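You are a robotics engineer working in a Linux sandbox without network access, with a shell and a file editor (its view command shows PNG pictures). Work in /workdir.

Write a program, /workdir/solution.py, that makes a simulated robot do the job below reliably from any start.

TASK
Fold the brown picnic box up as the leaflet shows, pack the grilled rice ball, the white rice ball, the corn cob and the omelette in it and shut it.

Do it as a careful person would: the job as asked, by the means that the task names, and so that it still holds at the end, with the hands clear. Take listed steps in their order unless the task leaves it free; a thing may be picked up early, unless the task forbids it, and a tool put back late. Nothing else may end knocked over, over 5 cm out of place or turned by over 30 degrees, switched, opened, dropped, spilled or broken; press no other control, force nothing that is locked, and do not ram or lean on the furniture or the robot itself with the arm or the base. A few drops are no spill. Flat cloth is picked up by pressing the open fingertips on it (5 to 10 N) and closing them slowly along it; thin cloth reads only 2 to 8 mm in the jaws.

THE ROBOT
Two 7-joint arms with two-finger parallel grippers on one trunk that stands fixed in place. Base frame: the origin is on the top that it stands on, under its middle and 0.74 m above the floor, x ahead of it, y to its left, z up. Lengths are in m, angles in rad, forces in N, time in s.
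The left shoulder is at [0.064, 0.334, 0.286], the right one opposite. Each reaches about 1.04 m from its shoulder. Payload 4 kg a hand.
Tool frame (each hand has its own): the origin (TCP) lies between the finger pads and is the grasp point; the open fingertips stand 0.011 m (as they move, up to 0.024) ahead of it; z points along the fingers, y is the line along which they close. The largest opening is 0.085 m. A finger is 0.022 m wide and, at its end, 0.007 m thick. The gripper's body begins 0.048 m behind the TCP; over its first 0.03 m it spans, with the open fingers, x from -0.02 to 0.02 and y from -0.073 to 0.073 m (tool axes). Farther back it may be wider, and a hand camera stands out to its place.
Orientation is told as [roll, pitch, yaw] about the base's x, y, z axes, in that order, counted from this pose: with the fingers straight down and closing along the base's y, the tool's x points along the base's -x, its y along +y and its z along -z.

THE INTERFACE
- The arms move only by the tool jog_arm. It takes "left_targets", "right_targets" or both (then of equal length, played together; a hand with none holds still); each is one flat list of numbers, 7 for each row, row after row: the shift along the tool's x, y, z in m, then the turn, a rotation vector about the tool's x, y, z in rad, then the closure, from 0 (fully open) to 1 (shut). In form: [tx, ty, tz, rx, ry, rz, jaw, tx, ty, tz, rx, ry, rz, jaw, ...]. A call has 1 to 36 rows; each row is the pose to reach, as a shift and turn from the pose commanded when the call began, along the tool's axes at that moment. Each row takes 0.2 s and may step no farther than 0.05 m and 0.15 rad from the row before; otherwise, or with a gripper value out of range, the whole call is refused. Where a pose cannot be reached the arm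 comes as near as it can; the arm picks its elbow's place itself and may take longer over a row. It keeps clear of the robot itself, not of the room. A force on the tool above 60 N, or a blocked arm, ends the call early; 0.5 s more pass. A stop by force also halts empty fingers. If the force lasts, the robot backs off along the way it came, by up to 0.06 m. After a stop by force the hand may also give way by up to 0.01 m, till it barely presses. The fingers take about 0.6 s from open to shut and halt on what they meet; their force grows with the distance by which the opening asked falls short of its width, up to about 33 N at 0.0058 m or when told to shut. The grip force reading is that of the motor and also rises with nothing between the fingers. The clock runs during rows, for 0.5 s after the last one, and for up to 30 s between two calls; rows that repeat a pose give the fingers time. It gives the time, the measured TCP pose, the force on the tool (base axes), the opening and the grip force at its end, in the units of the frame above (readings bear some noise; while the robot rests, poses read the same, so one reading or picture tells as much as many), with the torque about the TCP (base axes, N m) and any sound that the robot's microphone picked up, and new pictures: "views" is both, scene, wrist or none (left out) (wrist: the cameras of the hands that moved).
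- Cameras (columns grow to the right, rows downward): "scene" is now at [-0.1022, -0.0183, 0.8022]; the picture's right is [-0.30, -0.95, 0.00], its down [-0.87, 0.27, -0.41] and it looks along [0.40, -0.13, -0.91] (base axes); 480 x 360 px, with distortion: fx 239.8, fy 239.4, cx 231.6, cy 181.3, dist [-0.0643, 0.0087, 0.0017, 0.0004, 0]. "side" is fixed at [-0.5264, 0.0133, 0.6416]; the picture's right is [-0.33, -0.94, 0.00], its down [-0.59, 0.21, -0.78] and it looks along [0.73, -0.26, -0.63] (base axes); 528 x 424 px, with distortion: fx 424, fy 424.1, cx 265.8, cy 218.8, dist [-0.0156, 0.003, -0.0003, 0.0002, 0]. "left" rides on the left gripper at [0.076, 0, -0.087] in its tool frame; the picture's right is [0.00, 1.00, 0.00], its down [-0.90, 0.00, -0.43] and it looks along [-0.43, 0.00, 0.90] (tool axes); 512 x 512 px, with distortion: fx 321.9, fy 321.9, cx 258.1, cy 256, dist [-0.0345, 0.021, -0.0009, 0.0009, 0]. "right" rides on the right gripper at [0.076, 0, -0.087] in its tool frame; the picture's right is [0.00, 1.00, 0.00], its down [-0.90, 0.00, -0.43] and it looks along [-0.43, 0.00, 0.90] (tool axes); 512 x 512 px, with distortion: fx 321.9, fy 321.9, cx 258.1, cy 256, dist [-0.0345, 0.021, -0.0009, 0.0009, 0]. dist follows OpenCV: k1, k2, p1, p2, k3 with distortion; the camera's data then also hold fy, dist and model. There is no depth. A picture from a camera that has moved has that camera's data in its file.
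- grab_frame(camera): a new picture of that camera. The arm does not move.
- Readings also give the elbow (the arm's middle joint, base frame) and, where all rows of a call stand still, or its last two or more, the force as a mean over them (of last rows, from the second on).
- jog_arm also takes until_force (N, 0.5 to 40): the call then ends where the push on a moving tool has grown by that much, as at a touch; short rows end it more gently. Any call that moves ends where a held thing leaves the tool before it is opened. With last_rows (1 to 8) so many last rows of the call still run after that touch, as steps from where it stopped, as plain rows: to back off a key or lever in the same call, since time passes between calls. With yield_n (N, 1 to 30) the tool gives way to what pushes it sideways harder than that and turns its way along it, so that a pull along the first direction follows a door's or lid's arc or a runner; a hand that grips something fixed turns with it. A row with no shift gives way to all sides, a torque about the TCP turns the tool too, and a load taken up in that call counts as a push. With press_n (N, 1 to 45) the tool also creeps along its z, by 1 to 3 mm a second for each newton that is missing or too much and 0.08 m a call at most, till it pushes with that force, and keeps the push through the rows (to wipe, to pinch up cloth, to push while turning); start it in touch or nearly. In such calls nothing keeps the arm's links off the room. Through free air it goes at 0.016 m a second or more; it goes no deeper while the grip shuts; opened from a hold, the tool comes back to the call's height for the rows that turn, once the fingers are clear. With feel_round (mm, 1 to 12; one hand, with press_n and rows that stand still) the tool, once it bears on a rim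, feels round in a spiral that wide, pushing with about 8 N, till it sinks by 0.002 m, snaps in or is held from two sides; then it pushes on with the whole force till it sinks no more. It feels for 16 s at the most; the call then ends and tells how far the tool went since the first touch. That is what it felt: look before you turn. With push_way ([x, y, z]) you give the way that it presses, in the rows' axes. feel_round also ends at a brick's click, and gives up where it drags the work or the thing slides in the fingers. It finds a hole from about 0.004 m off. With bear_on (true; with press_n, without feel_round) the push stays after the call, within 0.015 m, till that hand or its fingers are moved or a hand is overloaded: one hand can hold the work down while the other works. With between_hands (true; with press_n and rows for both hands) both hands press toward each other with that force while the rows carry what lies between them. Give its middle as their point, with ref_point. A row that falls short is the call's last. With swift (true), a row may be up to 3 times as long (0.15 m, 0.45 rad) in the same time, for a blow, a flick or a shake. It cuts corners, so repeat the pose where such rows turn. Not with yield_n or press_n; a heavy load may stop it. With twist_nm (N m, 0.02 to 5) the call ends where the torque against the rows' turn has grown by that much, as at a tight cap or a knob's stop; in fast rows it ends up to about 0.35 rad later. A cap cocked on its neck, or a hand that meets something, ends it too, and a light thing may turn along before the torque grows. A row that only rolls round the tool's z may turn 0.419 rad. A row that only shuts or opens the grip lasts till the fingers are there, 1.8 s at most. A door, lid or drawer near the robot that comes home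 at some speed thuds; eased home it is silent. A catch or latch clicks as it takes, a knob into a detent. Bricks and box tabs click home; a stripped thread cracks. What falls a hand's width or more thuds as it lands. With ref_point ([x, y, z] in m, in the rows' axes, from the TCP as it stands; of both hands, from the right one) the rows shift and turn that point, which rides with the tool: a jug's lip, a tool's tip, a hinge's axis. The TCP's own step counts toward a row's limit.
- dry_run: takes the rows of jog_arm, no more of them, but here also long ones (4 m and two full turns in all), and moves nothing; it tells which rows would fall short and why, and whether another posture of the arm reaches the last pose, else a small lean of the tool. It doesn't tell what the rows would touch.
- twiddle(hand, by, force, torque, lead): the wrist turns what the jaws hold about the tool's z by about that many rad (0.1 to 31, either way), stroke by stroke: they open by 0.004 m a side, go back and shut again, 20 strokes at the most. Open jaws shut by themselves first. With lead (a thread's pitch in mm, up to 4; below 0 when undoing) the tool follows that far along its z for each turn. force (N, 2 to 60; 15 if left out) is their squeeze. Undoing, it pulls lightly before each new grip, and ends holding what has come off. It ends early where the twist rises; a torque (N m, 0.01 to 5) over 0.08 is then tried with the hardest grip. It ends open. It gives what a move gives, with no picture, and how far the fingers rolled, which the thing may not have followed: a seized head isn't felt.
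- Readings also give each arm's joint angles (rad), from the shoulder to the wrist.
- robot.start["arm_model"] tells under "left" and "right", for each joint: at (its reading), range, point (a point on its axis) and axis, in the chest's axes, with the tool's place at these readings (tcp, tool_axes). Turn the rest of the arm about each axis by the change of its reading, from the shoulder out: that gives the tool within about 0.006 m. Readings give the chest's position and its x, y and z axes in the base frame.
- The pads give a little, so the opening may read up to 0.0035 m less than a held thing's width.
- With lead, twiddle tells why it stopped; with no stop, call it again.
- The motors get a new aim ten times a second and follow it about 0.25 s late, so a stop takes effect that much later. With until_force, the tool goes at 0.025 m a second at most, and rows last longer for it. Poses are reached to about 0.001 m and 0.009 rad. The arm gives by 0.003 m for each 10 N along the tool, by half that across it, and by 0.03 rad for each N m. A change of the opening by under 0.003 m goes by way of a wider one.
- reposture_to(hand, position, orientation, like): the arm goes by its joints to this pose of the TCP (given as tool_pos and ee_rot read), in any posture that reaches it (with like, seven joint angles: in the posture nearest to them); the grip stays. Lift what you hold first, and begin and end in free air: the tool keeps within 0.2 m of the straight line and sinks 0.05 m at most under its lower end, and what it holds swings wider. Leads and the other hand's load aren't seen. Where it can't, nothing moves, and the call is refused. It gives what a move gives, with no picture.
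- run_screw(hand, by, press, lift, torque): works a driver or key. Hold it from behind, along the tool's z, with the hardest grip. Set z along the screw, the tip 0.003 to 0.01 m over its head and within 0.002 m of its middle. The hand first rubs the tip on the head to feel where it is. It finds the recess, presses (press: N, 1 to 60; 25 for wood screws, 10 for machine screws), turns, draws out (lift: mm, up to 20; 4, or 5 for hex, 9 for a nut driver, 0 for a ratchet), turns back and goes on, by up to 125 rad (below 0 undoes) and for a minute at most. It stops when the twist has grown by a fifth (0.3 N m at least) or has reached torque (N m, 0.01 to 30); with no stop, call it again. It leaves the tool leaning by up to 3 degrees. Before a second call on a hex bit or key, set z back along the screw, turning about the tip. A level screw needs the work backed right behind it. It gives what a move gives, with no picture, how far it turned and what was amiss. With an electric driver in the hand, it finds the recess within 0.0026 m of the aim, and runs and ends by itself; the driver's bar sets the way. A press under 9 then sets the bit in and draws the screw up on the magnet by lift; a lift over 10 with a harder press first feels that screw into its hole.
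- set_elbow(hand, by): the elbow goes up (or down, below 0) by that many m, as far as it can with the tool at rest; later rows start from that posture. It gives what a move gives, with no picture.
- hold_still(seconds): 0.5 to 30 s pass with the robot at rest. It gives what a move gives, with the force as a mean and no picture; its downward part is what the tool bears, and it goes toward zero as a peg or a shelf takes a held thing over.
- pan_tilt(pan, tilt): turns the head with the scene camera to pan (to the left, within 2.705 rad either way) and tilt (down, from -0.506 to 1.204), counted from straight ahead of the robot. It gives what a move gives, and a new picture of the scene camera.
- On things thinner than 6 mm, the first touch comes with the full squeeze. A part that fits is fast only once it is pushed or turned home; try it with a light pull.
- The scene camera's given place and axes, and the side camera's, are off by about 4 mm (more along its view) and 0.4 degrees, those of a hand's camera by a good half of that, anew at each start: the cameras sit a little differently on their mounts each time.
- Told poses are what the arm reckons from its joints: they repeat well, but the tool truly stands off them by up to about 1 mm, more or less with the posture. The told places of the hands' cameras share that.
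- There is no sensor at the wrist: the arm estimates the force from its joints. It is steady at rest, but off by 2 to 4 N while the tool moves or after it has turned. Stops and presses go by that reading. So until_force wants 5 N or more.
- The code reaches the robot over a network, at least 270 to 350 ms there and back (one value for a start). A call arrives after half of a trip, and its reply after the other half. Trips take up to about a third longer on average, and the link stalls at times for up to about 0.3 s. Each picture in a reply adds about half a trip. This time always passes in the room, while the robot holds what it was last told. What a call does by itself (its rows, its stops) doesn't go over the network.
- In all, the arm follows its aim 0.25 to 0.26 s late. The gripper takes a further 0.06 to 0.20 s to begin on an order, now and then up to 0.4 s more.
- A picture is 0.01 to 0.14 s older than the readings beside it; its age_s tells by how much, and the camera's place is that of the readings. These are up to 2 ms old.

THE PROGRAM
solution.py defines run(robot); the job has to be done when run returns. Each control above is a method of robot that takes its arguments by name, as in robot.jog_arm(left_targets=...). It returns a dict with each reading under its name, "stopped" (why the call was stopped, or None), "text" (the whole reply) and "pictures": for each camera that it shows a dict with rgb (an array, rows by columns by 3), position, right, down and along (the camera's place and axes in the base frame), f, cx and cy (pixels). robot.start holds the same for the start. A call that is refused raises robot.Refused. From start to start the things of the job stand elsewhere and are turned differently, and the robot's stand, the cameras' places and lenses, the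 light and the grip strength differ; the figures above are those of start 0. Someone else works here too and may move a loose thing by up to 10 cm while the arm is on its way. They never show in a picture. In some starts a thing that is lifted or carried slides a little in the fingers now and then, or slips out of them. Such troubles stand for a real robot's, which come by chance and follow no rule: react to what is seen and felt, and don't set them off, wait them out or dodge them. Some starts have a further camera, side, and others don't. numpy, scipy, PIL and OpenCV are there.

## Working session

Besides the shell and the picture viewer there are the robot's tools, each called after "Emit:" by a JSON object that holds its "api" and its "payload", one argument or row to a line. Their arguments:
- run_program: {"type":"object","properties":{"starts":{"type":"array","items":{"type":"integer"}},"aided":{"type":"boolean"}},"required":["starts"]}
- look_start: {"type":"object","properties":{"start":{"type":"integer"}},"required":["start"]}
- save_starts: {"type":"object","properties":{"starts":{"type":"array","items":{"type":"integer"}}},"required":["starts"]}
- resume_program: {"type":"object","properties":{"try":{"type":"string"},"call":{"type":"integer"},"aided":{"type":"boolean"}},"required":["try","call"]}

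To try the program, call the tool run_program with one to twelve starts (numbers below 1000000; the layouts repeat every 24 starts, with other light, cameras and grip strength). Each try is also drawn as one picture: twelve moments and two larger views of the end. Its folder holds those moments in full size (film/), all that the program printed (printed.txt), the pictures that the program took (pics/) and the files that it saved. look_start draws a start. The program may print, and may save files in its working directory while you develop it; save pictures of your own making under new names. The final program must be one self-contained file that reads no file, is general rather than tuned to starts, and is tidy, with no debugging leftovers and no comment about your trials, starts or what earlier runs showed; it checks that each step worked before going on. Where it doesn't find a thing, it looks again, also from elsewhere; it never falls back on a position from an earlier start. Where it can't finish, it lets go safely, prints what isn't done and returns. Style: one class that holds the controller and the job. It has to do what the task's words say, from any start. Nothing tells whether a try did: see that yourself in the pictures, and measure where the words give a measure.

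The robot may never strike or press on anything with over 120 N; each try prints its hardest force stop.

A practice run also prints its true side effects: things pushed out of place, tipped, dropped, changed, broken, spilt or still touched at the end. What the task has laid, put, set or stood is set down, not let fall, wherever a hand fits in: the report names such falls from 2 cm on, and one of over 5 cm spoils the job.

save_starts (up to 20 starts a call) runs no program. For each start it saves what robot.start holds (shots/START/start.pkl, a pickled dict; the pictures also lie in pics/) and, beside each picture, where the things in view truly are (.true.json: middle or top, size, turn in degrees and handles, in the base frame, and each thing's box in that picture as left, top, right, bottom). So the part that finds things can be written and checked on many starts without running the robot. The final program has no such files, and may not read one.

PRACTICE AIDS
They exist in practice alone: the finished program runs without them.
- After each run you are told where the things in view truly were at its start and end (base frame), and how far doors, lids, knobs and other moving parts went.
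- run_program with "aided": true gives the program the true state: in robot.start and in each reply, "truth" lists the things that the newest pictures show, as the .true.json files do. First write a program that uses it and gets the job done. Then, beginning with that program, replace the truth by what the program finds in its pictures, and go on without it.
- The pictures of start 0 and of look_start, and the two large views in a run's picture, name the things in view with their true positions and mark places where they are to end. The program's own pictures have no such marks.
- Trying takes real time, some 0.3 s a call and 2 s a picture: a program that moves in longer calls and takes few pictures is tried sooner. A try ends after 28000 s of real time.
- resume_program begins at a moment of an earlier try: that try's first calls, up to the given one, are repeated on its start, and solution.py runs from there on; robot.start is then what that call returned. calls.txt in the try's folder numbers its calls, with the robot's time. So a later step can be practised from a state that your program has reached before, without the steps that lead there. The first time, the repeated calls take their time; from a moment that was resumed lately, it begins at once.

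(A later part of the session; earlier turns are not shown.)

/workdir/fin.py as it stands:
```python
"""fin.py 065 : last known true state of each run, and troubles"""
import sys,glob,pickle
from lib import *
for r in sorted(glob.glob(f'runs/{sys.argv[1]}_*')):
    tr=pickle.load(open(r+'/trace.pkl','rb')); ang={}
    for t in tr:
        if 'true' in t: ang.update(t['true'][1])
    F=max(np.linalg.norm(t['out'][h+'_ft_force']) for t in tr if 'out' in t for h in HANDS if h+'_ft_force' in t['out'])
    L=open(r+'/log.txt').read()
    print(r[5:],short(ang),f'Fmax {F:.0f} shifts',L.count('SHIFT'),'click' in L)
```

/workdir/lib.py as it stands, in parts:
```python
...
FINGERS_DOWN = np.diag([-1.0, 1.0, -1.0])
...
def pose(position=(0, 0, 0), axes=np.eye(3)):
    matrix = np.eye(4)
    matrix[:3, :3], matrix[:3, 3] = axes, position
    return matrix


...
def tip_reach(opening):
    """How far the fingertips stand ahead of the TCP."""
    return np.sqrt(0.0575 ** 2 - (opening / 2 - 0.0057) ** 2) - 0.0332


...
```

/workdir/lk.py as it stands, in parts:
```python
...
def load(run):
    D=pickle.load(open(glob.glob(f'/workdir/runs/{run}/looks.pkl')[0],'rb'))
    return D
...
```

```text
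truly, at the start (base frame, m): brown picnic box middle [0.244, -0.25, 0.002], turned 47.0 degrees; grilled rice ball middle [0.575, -0.385, 0.025], turned 173.0 degrees; brown picnic box inside top [0.243, -0.249, 0.003], turned 47.0 degrees; white rice ball middle [0.474, -0.512, 0.025], turned 135.0 degrees; corn cob middle [0.526, -0.445, 0.026], turned 143.0 degrees; omelette middle [0.428, -0.574, 0.023], turned 149.0 degrees; leaflet middle [0.32, 0.055, 0.133], turned -40.0 degrees; pale serving board middle [0.503, -0.476, 0.006], turned 143.0 degrees; lid middle [0.849, -0.58, 0.341], turned -155.0 degrees; purple wipes tub middle [0.849, -0.58, 0.286], turned -155.0 degrees; brown picnic box inner wall middle [0.368, -0.366, 0.002], turned to -0.0 degrees (shut 90.0, open 0.0); brown picnic box wall top middle [0.347, -0.346, 0.002], turned to -0.0 degrees (shut 90.0, open 0.0); brown picnic box right side middle [0.321, -0.168, 0.002], turned to 0.0 degrees (shut 90.0, open 0.0); brown picnic box right front ear middle [0.403, -0.245, 0.002], turned to -0.0 degrees (shut 90.0, open 0.0); brown picnic box front wall middle [0.326, -0.326, 0.002], turned to -0.0 degrees (shut 90.0, open 0.0); brown picnic box left front ear middle [0.25, -0.408, 0.002], turned to -0.0 degrees (shut 90.0, open 0.0)
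truly, at the end (base frame, m): brown picnic box middle [0.338, -0.244, 0.002], turned 63.0 degrees; grilled rice ball middle [0.385, -0.224, 0.016], turned 152.0 degrees; brown picnic box inside top [0.337, -0.243, 0.003], turned 63.0 degrees; white rice ball middle [0.347, -0.293, 0.016], turned 123.0 degrees; corn cob middle [0.279, -0.258, 0.017], turned 153.0 degrees; omelette middle [0.319, -0.192, 0.014], turned 122.0 degrees
truly, parts that move: brown picnic box inner wall turns from 90 (shut) to 0 (open) degrees: -0 at the start, -0 to 107.2 on the way, 89.4 at the end; brown picnic box wall top turns from 90 (shut) to 0 (open) degrees: -0 at the start, -0.7 to 97.2 on the way, 89.8 at the end; brown picnic box right side turns from 90 (shut) to 0 (open) degrees: 0 at the start, 0 to 161.4 on the way, 90 at the end; brown picnic box right front ear turns from 90 (shut) to 0 (open) degrees: -0 at the start, -78.9 to 92.7 on the way, 89.6 at the end; brown picnic box front wall turns from 90 (shut) to 0 (open) degrees: -0 at the start, -0.1 to 90.4 on the way, 89.4 at the end; brown picnic box left front ear turns from 90 (shut) to 0 (open) degrees: -0 at the start, -52.8 to 91.1 on the way, 89.6 at the end; brown picnic box right back ear turns from 90 (shut) to 0 (open) degrees: 0 at the start, -78.9 to 94.8 on the way, 89.5 at the end; brown picnic box back wall turns from 90 (shut) to 0 (open) degrees: -0 at the start, -1.2 to 90.5 on the way, 87.5 at the end
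#498 END real 2628

start 137: the program ran to its end; ended at 1882 s after 643 calls; force stops 0; side effects: none; picture: runs/068_start137/film.png
truly, at the start (base frame, m): brown picnic box middle [0.055, -0.159, 0.002], turned 0.0 degrees; grilled rice ball middle [0.291, -0.599, 0.025], turned 19.0 degrees; brown picnic box inside top [0.055, -0.157, 0.003], turned 0.0 degrees; white rice ball middle [0.325, -0.44, 0.025], turned -19.0 degrees; corn cob middle [0.308, -0.524, 0.026], turned -11.0 degrees; omelette middle [0.34, -0.365, 0.023], turned -5.0 degrees; leaflet middle [0.463, -0.071, 0.133], turned -96.0 degrees; purple wipes tub middle [0.34, -0.86, 0.286], turned 160.0 degrees; lid middle [0.34, -0.86, 0.341], turned 160.0 degrees; pale serving board middle [0.316, -0.485, 0.006], turned -11.0 degrees
truly, at the end (base frame, m): brown picnic box middle [0.256, -0.092, 0.002], turned 1.0 degrees; grilled rice ball middle [0.22, -0.123, 0.016], turned 2.0 degrees; brown picnic box inside top [0.256, -0.09, 0.003], turned 1.0 degrees; white rice ball middle [0.29, -0.119, 0.016], turned 31.0 degrees; corn cob middle [0.211, -0.056, 0.017], turned -85.0 degrees; omelette middle [0.296, -0.062, 0.014], turned -126.0 degrees; lid middle [0.34, -0.86, 0.341], turned 160.0 degrees; purple wipes tub middle [0.34, -0.86, 0.286], turned 160.0 degrees
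truly, parts that move: brown picnic box right side turns from 90 (shut) to 0 (open) degrees: 0 at the start, 0 to 161.3 on the way, 91.5 at the end; brown picnic box right back ear turns from 90 (shut) to 0 (open) degrees: 0 at the start, -78.9 to 115.7 on the way, 90.1 at the end; brown picnic box right front ear turns from 90 (shut) to 0 (open) degrees: -0 at the start, -78.9 to 91.6 on the way, 89.6 at the end; brown picnic box right lid wing turns from 90 (shut) to 0 (open) degrees: 0 at the start, 0 to 172 on the way, 99.8 at the end; brown picnic box back wall turns from 90 (shut) to 0 (open) degrees: -0 at the start, -0.8 to 90.5 on the way, 52.5 at the end; brown picnic box front wall turns from 90 (shut) to 0 (open) degrees: -0 at the start, -0.1 to 90.5 on the way, 89.5 at the end; brown picnic box left side turns from 90 (shut) to 0 (open) degrees: 0 at the start, 0 to 161.1 on the way, 91.5 at the end; brown picnic box left back ear turns from 90 (shut) to 0 (open) degrees: 0 at the start, -78.9 to 114.1 on the way, 89.4 at the end
Trying again: the inner wall is caught across the fingers.
Trying again: the lid has not stayed folded.
Trying again: the box cannot be made out.
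#643 END real 3581

start 139: the program ran to its end; ended at 1799 s after 643 calls; force stops 0; side effects: none; picture: runs/068_start139/film.png
truly, at the start (base frame, m): brown picnic box middle [0.216, -0.261, 0.002], turned 53.0 degrees; grilled rice ball middle [0.406, -0.591, 0.025], turned 1.0 degrees; brown picnic box inside top [0.214, -0.26, 0.003], turned 53.0 degrees; white rice ball middle [0.487, -0.45, 0.025], turned -37.0 degrees; corn cob middle [0.445, -0.524, 0.026], turned -29.0 degrees; omelette middle [0.523, -0.382, 0.023], turned -23.0 degrees; leaflet middle [0.403, -0.057, 0.133], turned -42.0 degrees; pale serving board middle [0.464, -0.49, 0.006], turned -29.0 degrees; brown picnic box inner wall middle [0.351, -0.363, 0.002], turned to -0.0 degrees (shut 90.0, open 0.0); brown picnic box wall top middle [0.329, -0.346, 0.002], turned to -0.0 degrees (shut 90.0, open 0.0); brown picnic box front wall middle [0.305, -0.329, 0.002], turned to -0.0 degrees (shut 90.0, open 0.0); brown picnic box left front ear middle [0.238, -0.418, 0.002], turned to -0.0 degrees (shut 90.0, open 0.0); brown picnic box right front ear middle [0.373, -0.239, 0.002], turned to -0.0 degrees (shut 90.0, open 0.0); brown picnic box right side middle [0.283, -0.171, 0.002], turned to 0.0 degrees (shut 90.0, open 0.0); brown picnic box left side middle [0.148, -0.351, 0.002], turned to 0.0 degrees (shut 90.0, open 0.0); brown picnic box right back ear middle [0.194, -0.104, 0.002], turned to 0.0 degrees (shut 90.0, open 0.0)
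truly, at the end (base frame, m): brown picnic box middle [0.371, -0.301, 0.002], turned 128.0 degrees; grilled rice ball middle [0.416, -0.305, 0.016], turned -20.0 degrees; brown picnic box inside top [0.37, -0.302, 0.003], turned 128.0 degrees; white rice ball middle [0.324, -0.289, 0.016], turned -48.0 degrees; corn cob middle [0.378, -0.247, 0.017], turned -53.0 degrees; omelette middle [0.365, -0.35, 0.014], turned -29.0 degrees; brown picnic box lid flap middle [0.322, -0.34, 0.208], turned to 53.7 degrees (shut 90.0, open 0.0); brown picnic box left lid wing middle [0.357, -0.413, 0.119], turned to 99.7 degrees (shut 90.0, open 0.0); brown picnic box lid middle [0.292, -0.363, 0.12], turned to 52.6 degrees (shut 90.0, open 0.0)
truly, parts that move: brown picnic box inner wall turns from 90 (shut) to 0 (open) degrees: -0 at the start, -0 to 109 on the way, 89.6 at the end; brown picnic box wall top turns from 90 (shut) to 0 (open) degrees: -0 at the start, -0.6 to 97.3 on the way, 89.6 at the end; brown picnic box front wall turns from 90 (shut) to 0 (open) degrees: -0 at the start, -0.5 to 90.1 on the way, 89.5 at the end; brown picnic box left front ear turns from 90 (shut) to 0 (open) degrees: -0 at the start, -77.8 to 92.5 on the way, 89.6 at the end; brown picnic box right front ear turns from 90 (shut) to 0 (open) degrees: -0 at the start, -78.9 to 96.5 on the way, 89.6 at the end; brown picnic box right side turns from 90 (shut) to 0 (open) degrees: 0 at the start, 0 to 161.1 on the way, 91.5 at the end; brown picnic box left side turns from 90 (shut) to 0 (open) degrees: 0 at the start, 0 to 161.2 on the way, 91.5 at the end; brown picnic box right back ear turns from 90 (shut) to 0 (open) degrees: 0 at the start, -78.9 to 118 on the way, 89.1 at the end
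Trying again: the lid has not stayed folded.
Trying again: the lid has not stayed folded.
Trying again: the right hand met something (stopped in row 3 (right hand): the force on the tool changed by as much as was asked; the commanded pose now lies on the row's line, as far along as the tool got).
Trying again: the right hand met something (stopped in row 3 (right hand): the force on the tool changed by as much as was asked; the commanded pose now lies on the row's line, as far along as the tool got).
Stopped: the right hand met something (stopped in row 3 (right hand): the force on the tool changed by as much as was asked; the commanded pose now lies on the row's line, as far along as the tool got). Not done: lid.
#643 END real 3332

start 141: the program ran to its end; ended at 2164 s after 665 calls; force stops 0; side effects: none; picture: runs/068_start141/film.png
truly, at the start (base frame, m): brown picnic box middle [0.241, -0.371, 0.002], turned 46.0 degrees; grilled rice ball middle [0.382, -0.581, 0.025], turned -15.0 degrees; brown picnic box inside top [0.24, -0.37, 0.003], turned 46.0 degrees; white rice ball middle [0.499, -0.469, 0.025], turned -53.0 degrees; corn cob middle [0.438, -0.528, 0.026], turned -45.0 degrees; omelette middle [0.553, -0.414, 0.023], turned -39.0 degrees; leaflet middle [0.388, -0.025, 0.133], turned -47.0 degrees; pale serving board middle [0.466, -0.501, 0.006], turned -45.0 degrees; brown picnic box inner wall middle [0.363, -0.489, 0.002], turned to -0.0 degrees (shut 90.0, open 0.0); brown picnic box right back ear middle [0.24, -0.213, 0.002], turned to 0.0 degrees (shut 90.0, open 0.0); brown picnic box wall top middle [0.343, -0.47, 0.002], turned to -0.0 degrees (shut 90.0, open 0.0); brown picnic box right lid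 wing middle [0.153, -0.143, 0.002], turned to 0.0 degrees (shut 90.0, open 0.0); brown picnic box front wall middle [0.322, -0.449, 0.002], turned to -0.0 degrees (shut 90.0, open 0.0); brown picnic box right side middle [0.32, -0.291, 0.002], turned to 0.0 degrees (shut 90.0, open 0.0); brown picnic box left front ear middle [0.244, -0.53, 0.002], turned to -0.0 degrees (shut 90.0, open 0.0); brown picnic box right front ear middle [0.4, -0.369, 0.002], turned to -0.0 degrees (shut 90.0, open 0.0)
truly, at the end (base frame, m): brown picnic box middle [0.298, -0.285, 0.002], turned 58.0 degrees; grilled rice ball middle [0.382, -0.581, 0.025], turned -15.0 degrees; brown picnic box inside top [0.297, -0.284, 0.003], turned 58.0 degrees; white rice ball middle [0.499, -0.469, 0.025], turned -53.0 degrees; corn cob middle [0.438, -0.528, 0.026], turned -45.0 degrees; omelette middle [0.553, -0.414, 0.023], turned -39.0 degrees
truly, parts that move: brown picnic box inner wall turns from 90 (shut) to 0 (open) degrees: -0 at the start, -0 to 108.8 on the way, 63.8 at the end; brown picnic box right back ear turns from 90 (shut) to 0 (open) degrees: 0 at the start, -78.9 to 94.2 on the way, 89 at the end; brown picnic box wall top turns from 90 (shut) to 0 (open) degrees: -0 at the start, -0.7 to 98.3 on the way, 57 at the end; brown picnic box right lid wing turns from 90 (shut) to 0 (open) degrees: 0 at the start, 0 to 172 on the way, 99.6 at the end; brown picnic box front wall turns from 90 (shut) to 0 (open) degrees: -0 at the start, -0.1 to 90.6 on the way, 40.8 at the end; brown picnic box right side turns from 90 (shut) to 0 (open) degrees: 0 at the start, 0 to 161.3 on the way, 90.8 at the end; brown picnic box left front ear turns from 90 (shut) to 0 (open)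 degrees: -0 at the start, -52.5 to 93.3 on the way, 87.4 at the end; brown picnic box right front ear turns from 90 (shut) to 0 (open) degrees: -0 at the start, -78.9 to 93.4 on the way, 87.4 at the end
Trying again: the inner wall is caught across the fingers.
Trying again: the right hand met something (stopped in row 3 (right hand): the force on the tool changed by as much as was asked; the commanded pose now lies on the row's line, as far along as the tool got).
Trying again: the right hand met something (stopped in row 3 (right hand): the force on the tool changed by as much as was asked; the commanded pose now lies on the row's line, as far along as the tool got).
Trying again: the right hand met something (stopped in row 3 (right hand): the force on the tool changed by as much as was asked; the commanded pose now lies on the row's line, as far along as the tool got).
Trying again: the right hand met something (stopped in row 3 (right hand): the force on the tool changed by as much as was asked; the commanded pose now lies on the row's line, as far along as the tool got).
Trying again: the right hand met something (stopped in row 3 (right hand): the force on the tool changed by as much as was asked; the commanded pose now lies on the row's line, as far along as the tool got).
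Trying again: the right hand met something (stopped in row 3 (right hand): the force on the tool changed by as much as was asked; the commanded pose now lies on the row's line, as far along as the tool got).
Trying again: the right hand met something (stopped in row 3 (right hand): the force on the tool changed by as much as was asked; the commanded pose now lies on the row's line, as far along as the tool got).
Trying again: the right hand met something (stopped in row 3 (right hand): the force on the tool changed by as much as was asked; the commanded pose now lies on the row's line, as far along as the tool got).
Stopped: the right hand met something (stopped in row 3 (right hand): the force on the tool changed by as much as was asked; the commanded pose now lies on the row's line, as far along as the tool got). Not done: back, grilled rice ball, white rice ball, corn cob, omelette, lid.
#665 END real 4002

start 143: the program ran to its end; ended at 2504 s after 841 calls; force stops 2, the hardest at 69 N; side effects: none; picture: runs/068_start143/film.png
truly, at the start (base frame, m): brown picnic box middle [0.22, -0.26, 0.002], turned 52.0 degrees; grilled rice ball middle [0.361, -0.562, 0.025], turned -22.0 degrees; brown picnic box inside top [0.219, -0.259, 0.003], turned 52.0 degrees; white rice ball middle [0.49, -0.463, 0.025], turned -60.0 degrees; corn cob middle [0.423, -0.516, 0.026], turned -52.0 degrees; omelette middle [0.55, -0.415, 0.023], turned -46.0 degrees; leaflet middle [0.346, 0.075, 0.133], turned -44.0 degrees; pale serving board middle [0.453, -0.491, 0.006], turned -52.0 degrees; brown picnic box right side middle [0.289, -0.171, 0.002], turned to 0.0 degrees (shut 90.0, open 0.0); brown picnic box inner wall middle [0.354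, -0.364, 0.002], turned to -0.0 degrees (shut 90.0, open 0.0); brown picnic box right back ear middle [0.2, -0.103, 0.002], turned to 0.0 degrees (shut 90.0, open 0.0); brown picnic box wall top middle [0.331, -0.346, 0.002], turned to -0.0 degrees (shut 90.0, open 0.0); brown picnic box right front ear middle [0.377, -0.24, 0.002], turned to -0.0 degrees (shut 90.0, open 0.0); brown picnic box left front ear middle [0.24, -0.417, 0.002], turned to -0.0 degrees (shut 90.0, open 0.0); brown picnic box front wall middle [0.309, -0.329, 0.002], turned to -0.0 degrees (shut 90.0, open 0.0); brown picnic box right lid wing middle [0.106, -0.043, 0.002], turned to 0.0 degrees (shut 90.0, open 0.0)
truly, at the end (base frame, m): brown picnic box middle [0.158, -0.037, 0.002], turned -134.0 degrees; grilled rice ball middle [0.166, 0.007, 0.016], turned -43.0 degrees; brown picnic box inside top [0.159, -0.038, 0.003], turned -134.0 degrees; white rice ball middle [0.15, -0.088, 0.016], turned -153.0 degrees; corn cob middle [0.113, -0.044, 0.017], turned -78.0 degrees; omelette middle [0.21, -0.028, 0.014], turned -64.0 degrees
truly, parts that move: brown picnic box right side turns from 90 (shut) to 0 (open) degrees: 0 at the start, 0 to 161.1 on the way, 91.5 at the end; brown picnic box inner wall turns from 90 (shut) to 0 (open) degrees: -0 at the start, -0 to 109.7 on the way, 98.4 at the end; brown picnic box right back ear turns from 90 (shut) to 0 (open) degrees: 0 at the start, -78.9 to 118.6 on the way, 89 at the end; brown picnic box wall top turns from 90 (shut) to 0 (open) degrees: -0 at the start, -0.7 to 97.7 on the way, 80.7 at the end; brown picnic box right front ear turns from 90 (shut) to 0 (open) degrees: -0 at the start, -78.9 to 95.5 on the way, 89.6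 at the end; brown picnic box left front ear turns from 90 (shut) to 0 (open) degrees: -0 at the start, -78.7 to 92.9 on the way, 89.6 at the end; brown picnic box front wall turns from 90 (shut) to 0 (open) degrees: -0 at the start, -0.2 to 90.5 on the way, 89.5 at the end; brown picnic box right lid wing turns from 90 (shut) to 0 (open) degrees: 0 at the start, 0 to 172 on the way, 99.2 at the end
Trying again: the inner wall is caught across the fingers.
Trying again: the inner wall has sprung open again.
Trying again: the lid has not stayed folded.
Trying again: the right hand was stopped (stopped in row 12 (right hand): the force on the tool passed its limit at 69 N (the readings are from after the stop); the commanded pose is now the measured one).
Trying again: there is no clear way for the arms.
Trying again: the left hand was stopped (stopped in row 12 (left hand): the force on the tool passed its limit at 67 N (the readings are from after the stop); the commanded pose is now the measured one).
#841 END real 4482
```

```bash
cd /workdir && export OMP_NUM_THREADS=1 OPENBLAS_NUM_THREADS=1; python3 fin.py 068; cat v/sim_068.txt | awk '{print $1, gsub(/TROUBLE/,""), gsub(/>/,""), $(NF-2), $NF}' | tr '\n' ';'; cat t33.py; python3 t33.py '068'
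```

```text
068_start120 back=87 flap=88 front=89 inner=89 lbe=90 lfe=90 ls=91 lw=100 lid=92 ridge=90 rbe=89 rfe=90 rs=90 rw=100 Fmax 38 shifts 7 True
068_start121 back=88 flap=88 front=90 inner=88 lbe=90 lfe=90 ls=90 lw=100 lid=92 ridge=91 rbe=90 rfe=90 rs=91 rw=100 Fmax 39 shifts 5 True
068_start124 back=52 flap=51 front=90 inner=87 lbe=89 lfe=90 ls=92 lw=99 lid=54 ridge=92 rbe=90 rfe=90 rs=92 rw=99 Fmax 38 shifts 5 True
068_start126 back=88 flap=88 front=89 inner=88 lbe=90 lfe=90 ls=90 lw=101 lid=92 ridge=92 rbe=90 rfe=90 rs=90 rw=99 Fmax 39 shifts 4 True
068_start127 back=88 flap=88 front=90 inner=95 lbe=90 lfe=90 ls=90 lw=101 lid=92 ridge=84 rbe=89 rfe=90 rs=90 rw=102 Fmax 41 shifts 18 True
068_start129 lbe=90 lfe=90 ls=92 rbe=89 rfe=90 rs=90 Fmax 38 shifts 8 False
068_start134 back=88 flap=88 front=89 inner=89 lbe=89 lfe=90 ls=90 lw=99 lid=92 ridge=90 rbe=90 rfe=90 rs=90 rw=99 Fmax 40 shifts 13 True
068_start135 back=87 flap=88 front=89 inner=89 lbe=90 lfe=90 ls=90 lw=99 lid=92 ridge=90 rbe=90 rfe=90 rs=90 rw=100 Fmax 38 shifts 5 True
068_start137 back=52 flap=50 front=90 inner=92 lbe=89 lfe=90 ls=92 lw=100 lid=54 ridge=87 rbe=90 rfe=90 rs=92 rw=100 Fmax 40 shifts 5 True
068_start139 back=51 flap=54 front=90 inner=90 lbe=89 lfe=90 ls=92 lw=100 lid=53 ridge=90 rbe=89 rfe=90 rs=92 rw=101 Fmax 40 shifts 11 True
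068_start141 flap=103 front=41 inner=64 lbe=89 lfe=87 ls=91 lw=100 ridge=57 rbe=89 rfe=87 rs=91 rw=100 Fmax 38 shifts 11 False
068_start143 back=52 flap=24 front=90 inner=98 lbe=89 lfe=90 ls=92 lw=99 lid=54 ridge=81 rbe=89 rfe=90 rs=92 rw=99 Fmax 42 shifts 7 True
0 0 8 438 882;1 0 4 281 85;2 0 9 353 218;from lib import *
import glob,sys
for run in sorted(glob.glob(f'runs/{sys.argv[1]}_start*')):
    try: T=pickle.load(open(f'{run}/trace.pkl','rb'))
    except Exception: continue
    L=[i for i,t in enumerate(T) if 'tuck_front' in t['who'] and t['k']=='jog_arm']
    for i0 in [i for i in L if T[i-1]['k']!='jog_arm']:
        box=T[i0]['box']; pre=[t['true'] for t in T[i0-4:i0] if t.get('true') and t['true'][0] is not None]
        h='left' if 'left_targets' in T[i0]['a'] else 'right'; s=''
        for i in range(i0,i0+5):
            if T[i]['k']!='jog_arm' or T[i]['who'][1]!='play': s+=' CAUGHT'; break
            o=T[i]['out']; R=box[:3,:3].T@Rotation.from_euler('xyz',o[h+'_ee_rot']).as_matrix()@FINGERS_DOWN
            s+=(' lean%3.0f'%np.degrees(np.arcsin(R[0,2])) if i==i0 else '')+' %.0f/%.0f'%(o[h+'_gripper_width']*1e3,o[h+'_grip_force'])+'!'*bool(o['stopped'])
        a=pre[-1][1] if pre else {}
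        print(run[5:].replace('start',''),[round(a.get(k,0)) for k in FRONT[:3]],'dy%.0f'%((np.linalg.inv(box)@pre[-1][0])[1,3]*1e3) if pre else '',s)
068_120 [50, 57, 35] dy1  lean-27 46/1 41/2 35/1 28/2 23/4!
068_121 [50, 57, 34] dy0  lean  0 47/1 42/3 34/2 28/2 24/26
068_124 [49, 57, 34] dy-1  lean  0 46/1 41/2 35/2 28/2 24/4
068_126 [50, 57, 35] dy-1  lean  0 46/0 40/0 34/2 26/5 24/3!
068_127 [50, 57, 35] dy-0  lean  0 47/1 41/2 33/2 29/4! 29/4
068_134 [49, 57, 34] dy-1  lean  0 46/1 43/2 34/2 27/3! 27/2
068_135 [50, 57, 35] dy0  lean-14 46/1 42/2 34/3 28/2! 27/1
068_137 [50, 57, 34] dy-0  lean-14 46/1 42/3 34/2 28/3 28/1!
068_137 [52, 57, 52] dy-0  lean-14 46/1 42/1 35/1! 35/2 28/0
068_139 [50, 57, 34] dy3  lean  0 47/1 41/1 34/1 27/1! 28/2
068_141 [50, 57, 35] dy-1  lean-27 47/2 43/3 35/3 29/4 24/5
068_143 [50, 57, 35] dy-1  lean-14 47/1 42/3 34/1! 35/1 26/2
068_143 [52, 57, 49] dy-1  lean-14 46/1 42/3 34/2 28/2! 28/2
068_143 [52, 57, 58] dy-0  lean-14 47/2 44/2 32/3 26/2 24/2
```

```bash
cd /workdir && for s in 127 137 141 143; do echo == $s; awk '/ INNER /{p=1} /(LW|RW|FLAP) /{if(p&&++k>0)exit} p' runs/068_start$s/log.txt | cut -c1-250; done; cat tb.py
```

```text
== 127
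#287 INNER 1.0 l(0,-214)z(-0.2,-0.1)x(-0.0,-1.0) r(-0,70)z(0.0,-0.7)x(-0.0,-0.7) at(40.1,582.4,149.9) t1604
#304   r32 FIRM slr m0.78 s173 d1.0 moved(-0,-0,0.0) err(0,-1,0.1) 
#313   r33 loose slr m0.70 s213 d1.7 [51,142 m0.70 l33] moved(-3,7,0.2) err(0,0,0.1) front=50 inner=35 ridge=57
#313 FRONT 0.2 l(-0,-99)z(-0.0,0.4)x(-1.0,-0.0) r(0,210)z(0.0,-0.3)x(0.7,-0.7) at(39.2,575.5,150.1) t1740
#325   r34 FIRM slr m0.68 s167 d1.2 moved(0,-0,0.0) err(0,0,-0.0) 
#337 TROUBLE the inner wall is caught across the fingers 329:STOP  the held thing left the tool; the comma
#342 SURVEY
#370   r35 loose lrssss m0.71 s310 d1.7 [90,270 m0.71 l6] moved(1,6,-0.5) err(-0,1,-0.2) ridge=80
#376   r36 grb ok m0.94 sh0.82 z12 h26 err(2,0,1.6) tilt 0
#376   r36 wrb ok m0.85 sh1.00 z12 h26 err(-1,2,-0.4) tilt 0
#376   r36 cc ok m0.86 sh1.00 z12 h27 err(0,1,0.0) tilt 0
#376   r36 omele ok m0.88 sh1.00 z12 h22 err(-0,1,0.6) tilt 0
#376   table(255.0,210.0,0.3) leaflet(295.6,275.4,-84.8) board(285.4,-205.5,9.4) errs (0,-0,0.2) (1,0,0.4)
#376 SHIFT 7 to (175.8,683.0,149.6) t2109
#386   r37 FIRM sl m0.73 s53 d1.3 moved(0,0,-0.0) err(0,-1,-0.2) inner=100 ridge=81 384:heard: click, click
#391   r38 FIRM sl m0.77 s72 d1.3 moved(0,-0,0.0) err(0,0,0.1) inner=98 ridge=81
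== 137
#192 INNER 0.2 r(0,-214)z(-0.0,-0.1)x(-0.0,-1.0) l(0,70)z(0.0,-0.3)x(1.0,-0.0) at(309.2,319.4,-56.0) t1075
#204   r20 FIRM slr m0.72 s89 d1.1 moved(0,-1,0.1) err(0,1,-0.1) 
#213   r21 loose slr m0.73 s221 d1.4 [52,147 m0.75 l27] moved(0,-0,-0.0) err(1,1,0.0) front=50 inner=34 ridge=57
#213 FRONT 0.3 r(-3,-99)z(-0.2,0.4)x(1.0,0.1) l(-40,210)z(0.0,0.0)x(1.0,-0.0) at(308.3,318.2,-56.0) t1194
#227   r22 FIRM slr m0.72 s153 d1.2 moved(-0,-0,-0.1) err(1,0,0.0) inner=34 ridge=57
#239 TROUBLE the inner wall is caught across the fingers 232:STOP  the held thing left the tool; the comma
#244 SURVEY
#266   r23 loose lrssss m0.62 s195 d1.5 [54,162 m0.75 l48] / rlrssss m0.60 s244 d1.4 [54,162 m0.73 l61] moved(-0,-0,-0.2) err(1,1,-0.0) front=52 inner=52 ridge=57
#270   r24 grb ok m0.98 sh1.00 z12 h26 err(-1,-1,1.2) tilt 0
#270   r24 wrb ok m0.87 sh1.00 z12 h26 err(0,-1,1.0) tilt 0
#270   r24 cc ok m0.83 sh1.00 z12 h27 err(-0,-1,0.0) tilt 0
#270   r24 omele NO m0.86 sh0.62 z12 h22 err(1,-0,-2.3) tilt 0
#272   r25 omele ok m0.80 sh0.76 z12 h34 err(-1,-4,-2.7) tilt 0
#274   r26 omele ok m0.87 sh1.00 z12 h22 err(0,-0,0.5) tilt 0
#274   table(255.0,-90.0,-0.2) leaflet(369.1,-61.3,-96.7) board(316.4,-486.4,-11.7) errs (0,2,-0.7) (1,-1,-0.7)
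#274 FRONT 0.5 r(22,-99)z(-0.2,0.4)x(-1.0,-0.1) l(-40,160)z(0.0,0.0)x(1.0,-0.0) at(307.8,318.0,-56.3) t1601
#289   r27 FIRM slr m0.76 s183 d1.2 moved(0,-0,0.0) err(1,0,-0.1) 
#308   r28 loose slr m0.78 s150 d1.7 [90,270 m0.78 l55] moved(-0,3,0.1) err(2,1,-0.0) front=89 inner=90 ridge=89 292:STOP  the held thing left the tool; the comma 301:heard: click, click
#308 SHIFT 6 to (170.0,221.5,-40.2) t1771
#318   r29 FIRM slr m0.79 s105 d1.2 moved(-0,0,0.0) err(2,0,0.1) 
#324   r30 FIRM slr m0.79 s120 d1.2 moved(-1,0,0.1) err(2,0,0.1) 
== 141
#166 INNER 0.7 r(0,-214)z(-0.5,-0.1)x(-0.0,-1.0) l(0,70)z(0.0,-0.3)x(-1.0,0.0) at(177.4,-231.2,28.3) t837
#177   r18 FIRM slr m0.79 s115 d1.0 moved(0,-0,0.0) err(-0,-1,-0.3) 
#186   r19 loose slr m0.71 s227 d1.4 [49,142 m0.71 l39] moved(2,6,0.1) err(-1,1,-0.3) front=50 inner=35 ridge=57
#186 FRONT 0.7 r(-6,-99)z(-0.5,0.4)x(0.9,0.2) l(-40,115)z(0.0,-0.3)x(-1.0,-0.0) at(176.2,-225.4,28.5) t932
#197   r20 FIRM slr m0.68 s112 d1.0 moved(0,-0,-0.1) err(-0,1,-0.4) 
#208 TROUBLE the inner wall is caught across the fingers
#213 SURVEY
#236   r21 loose lrssss m0.72 s283 d1.6 [90,253 m0.74 l0] / rlrssss m0.70 s339 d1.3 [90,255 m0.72 l2] / rrlrssss m0.69 s369 d1.2 [90,262 m0.71 l36] moved(-0,2,0.2) err(-1,0,-0.1) front=90 inner=108 ridge=70
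#239   r22 grb ok m0.99 sh0.79 z12 h26 err(0,0,-1.1) tilt 0
#239   r22 wrb ok m0.83 sh1.00 z12 h26 err(-0,-1,0.7) tilt 0
#239   r22 cc ok m0.84 sh1.00 z12 h27 err(0,-1,0.0) tilt 0
#239   r22 omele ok m0.85 sh1.00 z12 h22 err(0,-0,0.4) tilt 0
#239   table(316.2,-157.5,45.2) leaflet(318.5,-90.1,-48.2) board(466.6,-501.8,134.5) errs (0,1,-1.2) (1,-0,-0.5)
#239 SHIFT 5 to (287.0,-321.6,56.6) t1336
#250   r23 FIRM slr m0.80 s74 d1.1 moved(0,-0,-0.0) err(0,0,-0.1) inner=108 ridge=70
#256   r24 FIRM slr m0.79 s117 d1.1 moved(0,-0,-0.0) err(-0,0,-0.1) inner=107 ridge=70
== 143
#166 INNER 0.7 r(0,-214)z(-0.5,-0.1)x(-0.0,-1.0) l(0,40)z(0.0,-0.3)x(-1.0,0.0) at(202.8,-153.5,47.0) t884
#178   r18 FIRM slr m0.75 s102 d1.1 moved(-0,-0,0.1) err(1,-1,0.2) rfe=89
#187   r19 loose slr m0.68 s211 d1.4 [50,142 m0.68 l26] moved(2,5,0.3) err(0,1,0.4) front=50 inner=35 ridge=57 rfe=89
#187 FRONT 0.4 r(-3,-99)z(-0.2,0.4)x(1.0,0.1) l(0,115)z(-0.3,0.2)x(0.7,-0.7) at(200.2,-148.8,47.4) t986
#199   r20 FIRM slr m0.71 s161 d1.1 moved(0,-1,-0.1) err(0,1,0.2) rfe=89
#211 TROUBLE the inner wall is caught across the fingers 202:STOP  the held thing left the tool; the comma
#216 SURVEY
#238   r21 loose lrssss m0.68 s287 d1.5 [53,160 m0.75 l53] / rlrssss m0.66 s366 d1.3 [51,165 m0.74 l85] moved(-0,-1,-0.6) err(-0,1,0.1) front=52 inner=49 ridge=57 rfe=89
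#240   r22 grb ok m1.00 sh1.00 z12 h26 err(-1,-0,1.1) tilt 0
#240   r22 wrb ok m0.81 sh1.00 z12 h26 err(-0,-1,-2.8) tilt 0
#240   r22 cc ok m0.88 sh1.00 z12 h27 err(-0,-1,-0.0) tilt 0
#240   r22 omele ok m0.88 sh1.00 z12 h22 err(-0,-0,0.7) tilt 0
#240   table(242.5,-91.2,45.0) leaflet(279.1,6.3,-44.6) board(452.9,-491.6,-51.6) errs (-0,1,-0.6) (0,-1,0.4)
#240 FRONT 0.6 r(-3,-99)z(-0.2,0.4)x(1.0,0.1) l(-40,115)z(0.3,-0.2)x(-0.0,-1.0) at(201.5,-150.3,46.7) t1357
#253   r23 FIRM slr m0.70 s161 d1.0 moved(-0,0,0.1) err(-0,1,0.2) inner=49 rfe=89
#272 TROUBLE the inner wall has sprung open again 257:STOP  the held thing left the tool; the comma 259:STOP  the held thing left the tool; the comma 260:STOP  the held thing left the tool; the comma 261:STOP  the held thing left the tool; the comma
#277 SURVEY
#297   r24 loose lrssss m0.65 s272 d1.3 [56,162 m0.72 l48] / rlrssss m0.64 s311 d1.2 [55,163 m0.72 l118] moved(3,-8,-0.0) err(-0,0,0.1) front=52 inner=58 ridge=57 rfe=89
#300   r25 grb NO m0.98 sh0.71 z12 h26 err(1,2,-0.0) tilt 0
#300   r25 wrb ok m0.82 sh1.00 z12 h26 err(-1,-1,0.5) tilt 0
#300   r25 cc ok m0.87 sh1.00 z12 h27 err(-1,0,-0.0) tilt 0
#300   r25 omele ok m0.86 sh1.00 z12 h22 err(-0,1,0.8) tilt 0
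#302   r26 grb ok m0.99 sh1.00 z12 h26 err(1,1,0.3) tilt 0
#304   r27 grb ok m0.98 sh1.00 z12 h26 err(2,2,0.3) tilt 0
#304   table(242.5,-91.2,45.2) leaflet(279.0,6.9,-44.6) board(454.8,-490.2,129.2) errs (-1,1,-0.6) (0,2,1.2)
#304 FRONT 0.4 r(-3,-99)z(-0.2,0.4)x(1.0,0.1) l(-0,60)z(0.3,-0.2)x(-0.7,0.7) at(208.9,-153.5,46.8) t1774
#317   r28 FIRM slr m0.72 s137 d1.1 moved(0,-0,-0.0) err(0,0,0.1) rfe=89
#343   r29 loose slr m0.70 s158 d1.6 [90,203 m0.68 l4] / lslr m0.70 s209 d1.5 [91,201 m0.67 l1] / llslr m0.71 s297 d1.3 [90,270 m0.71 l27] moved(1,3,-0.1) err(-0,0,-0.1) front=90 inner=106 ridge=70 rfe=90
#343 SHIFT 22 to (193.9,-108.3,-145.4) t2035
#351   r30 FIRM slr m0.74 s88 d1.1 moved(0,1,-0.0) err(-0,0,-0.1) inner=110 ridge=70 rfe=90
#358   r31 FIRM sl m0.76 s91 d1.2 moved(0,0,-0.0) err(-1,1,0.2) inner=104 ridge=75 rfe=90
"""tb.py RUN a-b : both hands' tips and forces in the box frame"""
from lib import *
import sys
def show(run,a,b):
    T={t['n']:t for t in pickle.load(open(f'runs/{run}/trace.pkl','rb'))}; box=None
    for n in range(a,b+1):
        t=T[n]; o=t.get('out',{})
        if 'left_tool_pos' not in o or t['k']=='grab_frame':
            if t.get('true') and t['true'][1]: print(n,t['k'],short({k:v for k,v in t['true'][1].items() if k in KEYS}), fp(np.linalg.inv(t['box'])@t['true'][0]) if t['true'][0] is not None else '')
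            continue
        box=t['box']; s=''
        for h in HANDS:
            R=Rotation.from_euler('xyz',o[h+'_ee_rot']).as_matrix()@FINGERS_DOWN; P=np.linalg.inv(box)@pose(o[h+'_tool_pos'],R); w=o[h+'_gripper_width']
            s+=f" | {h[0]} "+','.join('%.0f'%x for x in (P[:3,3]+P[:3,2]*tip_reach(min(w,.085)))*1000)+' F '+','.join('%.0f'%x for x in box[:3,:3].T@o[h+'_ft_force'])+(' w%.0f g%.0f'%(w*1000,o[h+'_grip_force']) if w>.001 else '')
        print(n,t['k'][:4],t['a'].get('hand',''.join(k[0] for k in t['a'] if 'targets' in k))[:2],t['who'][1][:8],'t%.0f'%o['clock'],s,(o.get('stopped') or '')[-70:-40],o.get('heard') or '')
KEYS=('back','lid','flap','left wing','right wing','front','ridge','inner')
if __name__=='__main__':
    for r in sys.argv[2:]: show(sys.argv[1],*map(int,r.split('-')))
```

```bash
cd /workdir && export OMP_NUM_THREADS=1 OPENBLAS_NUM_THREADS=1 && pkill -f sim.py; cat > t35.py <<'E'
"""all tuck calls from key 8 on: outer tip u,z / width / grip / Fy,Fz"""
from lib import *
import glob,sys
for run in sorted(glob.glob(f'runs/{sys.argv[1]}')):
    try: T=pickle.load(open(f'{run}/trace.pkl','rb'))
    except Exception: continue
    L=[i for i,t in enumerate(T) if 'tuck_front' in t['who'] and t['k']=='jog_arm']
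    for i0 in [i for i in L if T[i-1]['k']!='jog_arm']:
        pre=[t['true'] for t in T[i0-4:i0] if t.get('true') and t['true'][0] is not None]; box=pre[-1][0] if pre else T[i0]['box']
        h='left' if 'left_targets' in T[i0]['a'] else 'right'; s=''
        for i in range(i0+int(sys.argv[2]),i0+int(sys.argv[3])):
            if T[i]['k']!='jog_arm' or T[i]['who'][1]!='play': s+=' '+T[i]['who'][1]; break
            o=T[i]['out']; P=np.linalg.inv(box)@pose(o[h+'_tool_pos'],Rotation.from_euler('xyz',o[h+'_ee_rot']).as_matrix()@FINGERS_DOWN); w=o[h+'_gripper_width']
            y=P[:3,1]*np.sign(P[1,1]); tip=P[:3,3]+P[:3,2]*tip_reach(min(w,.085))-y*w/2; F=box[:3,:3].T@o[h+'_ft_force']
            s+=' | %.0f,%.0f w%.0f/%.0f F%.0f,%.0f'%(-86.6-tip[1]*1e3,tip[2]*1e3,w*1e3,o[h+'_grip_force'],F[1],F[2])+'!'*bool(o['stopped'])+' click'*bool(o.get('heard'))
        print(run[5:].replace('start',''),'L%.0f'%np.degrees(np.arcsin(P[0,2])),s)
E
python3 t35.py '068*' 3 12; diff <(grep -A4 "outer fingertip" src_067/b_strokes.py) <(grep -A5 "outer fingertip" src/b_strokes.py); grep -A14 "def tuck_front" src_067/e_job.py
```

```text
068_120 L-27  | 2,28 w28/2 F-5,3 | 1,22 w23/4 F-1,-0! | 3,17 w24/11 F-2,1 | 3,17 w12/27 F-1,16 | 13,12 w30/0 F-1,-1 | 12,77 w30/0 F-2,-1 | -4,77 w0/28 F-2,-0 | -4,77 w0/28 F-2,-0 click | -4,60 w0/28 F-0,2
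068_121 L0  | 1,23 w28/2 F0,6 | 1,14 w24/26 F-0,13 | 2,12 w19/22 F12,18 | 2,12 w19/21 F11,20 | 2,12 w24/2 F0,2 | 2,12 w17/19 F6,14 | 2,11 w9/18 F3,14 | 11,7 w30/0 F3,2 | 11,73 w30/0 F3,1
068_124 L-0  | 1,22 w28/2 F-4,6 | 1,14 w24/4 F-2,10 | 2,14 w20/28 F6,22 | 2,14 w19/27 F6,22 | 2,12 w24/2 F-1,1 | 2,11 w9/13 F1,10 | 10,7 w29/0 F1,1 click | 10,72 w29/0 F0,2 | -7,72 w0/27 F1,2
068_126 L-0  | 2,22 w26/5 F-4,3 | 1,14 w24/3 F-1,2! | 1,14 w24/2 F1,6 | 2,14 w18/26 F11,19 | 2,14 w9/34 F5,18 | 11,7 w30/0 F0,0 click | 10,72 w30/0 F-0,-2 | -7,71 w0/29 F-1,-1 | -7,71 w0/29 F-1,-0
068_127 L0  | 2,22 w29/4 F-2,-3! | 2,23 w29/4 F-4,-3 | 1,14 w24/2 F-2,1 | 2,14 w20/24 F8,17 | 2,14 w19/23 F7,15 | 2,13 w24/2 F-3,-1 | 1,13 w16/20 F3,13 | 1,13 w16/17 F4,13 set_opening
068_134 L-0  | -1,26 w27/3 F-2,1! | 0,22 w27/2 F1,5 | 0,13 w24/3 F1,5 | 3,13 w19/26 F9,22 | 2,13 w9/21 F3,15 | 11,7 w30/0 F-1,1 | 11,72 w30/0 F-1,0 | -5,71 w0/26 F-0,2 | -5,71 w0/26 F-0,2 click
068_135 L-14  | -0,27 w28/2 F-2,-1! | 1,24 w27/1 F1,3 | 2,16 w24/1 F-0,3 | 1,16 w9/25 F4,20 | 12,10 w30/0 F-2,-0 | 12,75 w30/0 F-2,-1 | -5,75 w0/32 F-0,0 | -5,75 w0/33 F-1,1 | -5,58 w0/33 F0,1 click
068_137 L-14  | 1,29 w28/3 F-3,8 | 2,22 w28/1 F3,2! | 1,21 w22/6 F-2,12 | 1,21 w20/21 F7,15 | 1,21 w20/21 F6,15 | 1,15 w24/1 F5,4 | 2,16 w19/19 F9,9 | 2,16 w17/24 F8,10 set_opening
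068_137 L-14  | 2,28 w35/2 F-0,4 | -0,23 w28/0 F3,1 | 1,15 w23/1 F4,2 | -1,14 w9/19 F4,7 | 12,9 w30/0 F1,2 | 11,74 w30/0 F4,1 | -6,75 w0/21 F5,1 | -6,75 w0/21 F6,1 | -6,57 w0/21 F4,1 click
068_139 L0  | 5,24 w27/1 F-1,0! | 5,22 w28/2 F-3,2 | 5,15 w23/10 F-4,6 | 5,12 w18/24 F2,6 | 5,12 w18/23 F1,7 | 5,11 w24/2 F-4,-1 | 3,11 w9/33 F-3,5 | 15,6 w30/0 F-3,-1 | 15,71 w30/0 F-4,-2
068_141 L-27  | 1,28 w29/4 F-4,4 | 1,20 w24/5 F-1,7 | 2,20 w22/22 F12,25 | 2,20 w22/21 F11,24 | 1,17 w25/3 F-3,-0 | 2,17 w19/24 F8,16 | 2,17 w18/23 F8,16 set_opening
068_143 L-14  | 1,28 w35/1 F-3,4 | -1,24 w26/2 F-1,5 | 1,15 w24/13 F-1,3 | 2,15 w22/18 F10,20 | 2,15 w21/18 F10,20 | 1,14 w23/4 F-1,2 | 4,14 w20/16 F4,17 | 4,14 w20/16 F4,16 set_opening
068_143 L-14  | 3,27 w28/2 F1,2! | 2,25 w28/2 F-2,5 | 4,19 w27/4 F-2,2! | 0,15 w24/1 F1,3! | 2,15 w26/0 F2,3! | 1,15 w24/2 F-1,3 | 1,14 w16/16 F8,17 | 2,14 w16/15 F7,17 | 1,15 w24/2 F1,1
068_143 L-14  | 1,25 w26/2 F-5,4 | 1,16 w24/2 F-2,7 | 2,15 w14/16 F3,20 | 11,10 w30/0 F0,4 | 11,74 w30/0 F-0,2 | -7,75 w0/16 F1,3 | -7,75 w0/17 F1,3 | -8,58 w0/17 F2,8 press_down
2,4c2,5
<     way = [(.056, .1, MAX_OPENING, 25, 1), (.056, .02, MAX_OPENING, 25, 3), (.02, .033, MAX_OPENING, 26, 3),
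<            (0, .041, MAX_OPENING, 28, 3), (0, .042, .052, 28, 5), (.001, .02, .049, 25, 4), (.001, .012, .042, 22, 3),
<            (.001, .01, .034, 12, 3), (.001, .007, .027, 0, 3), (-.0034, .007, 0, 0, 8), (.011, .007, .03, 0, 4),
---
>     # The inner fingertip bears well within the inner wall's edge till that wall hangs steeply.
>     way = [(.056, .1, MAX_OPENING, 25, 1), (.056, .02, MAX_OPENING, 25, 3), (.02, .033, MAX_OPENING, 27, 3),
>            (0, .043, MAX_OPENING, 31, 3), (0, .044, .046, 31, 5), (0, .027, .042, 24, 4), (0, .025, .034, 15, 3),
>            (0, .021, .027, 8, 3), (.001, .012, .023, 0, 3), (-.0034, .007, 0, 0, 8), (.011, .007, .03, 0, 4),
    def tuck_front(self, plan, shift):
        work = plan.work
        self.play(work, last=5, shift=shift)
        caught = any(self.pinch(work, key, shift) > .036 and self.reading[work.hand + "_grip_force"] > 18
                     for key in range(5, 9))
        if caught or all(self.pinch(work, key, shift) > .015 for key in (9, 9, 8, 9, 9)):
            self.set_opening(work.hand, MAX_OPENING)
            raise Trouble("the inner wall is caught across the fingers")
        self.pinch(work, 10, shift)
        self.play(work, first=11, last=-1, shift=shift)
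        self.press_down(work.hand, TAB_FORCE)
        self.play(work, first=-1, shift=shift)

    def raise_back(self, plan, shift):
        self.play(plan.work, last=10, shift=shift)
```

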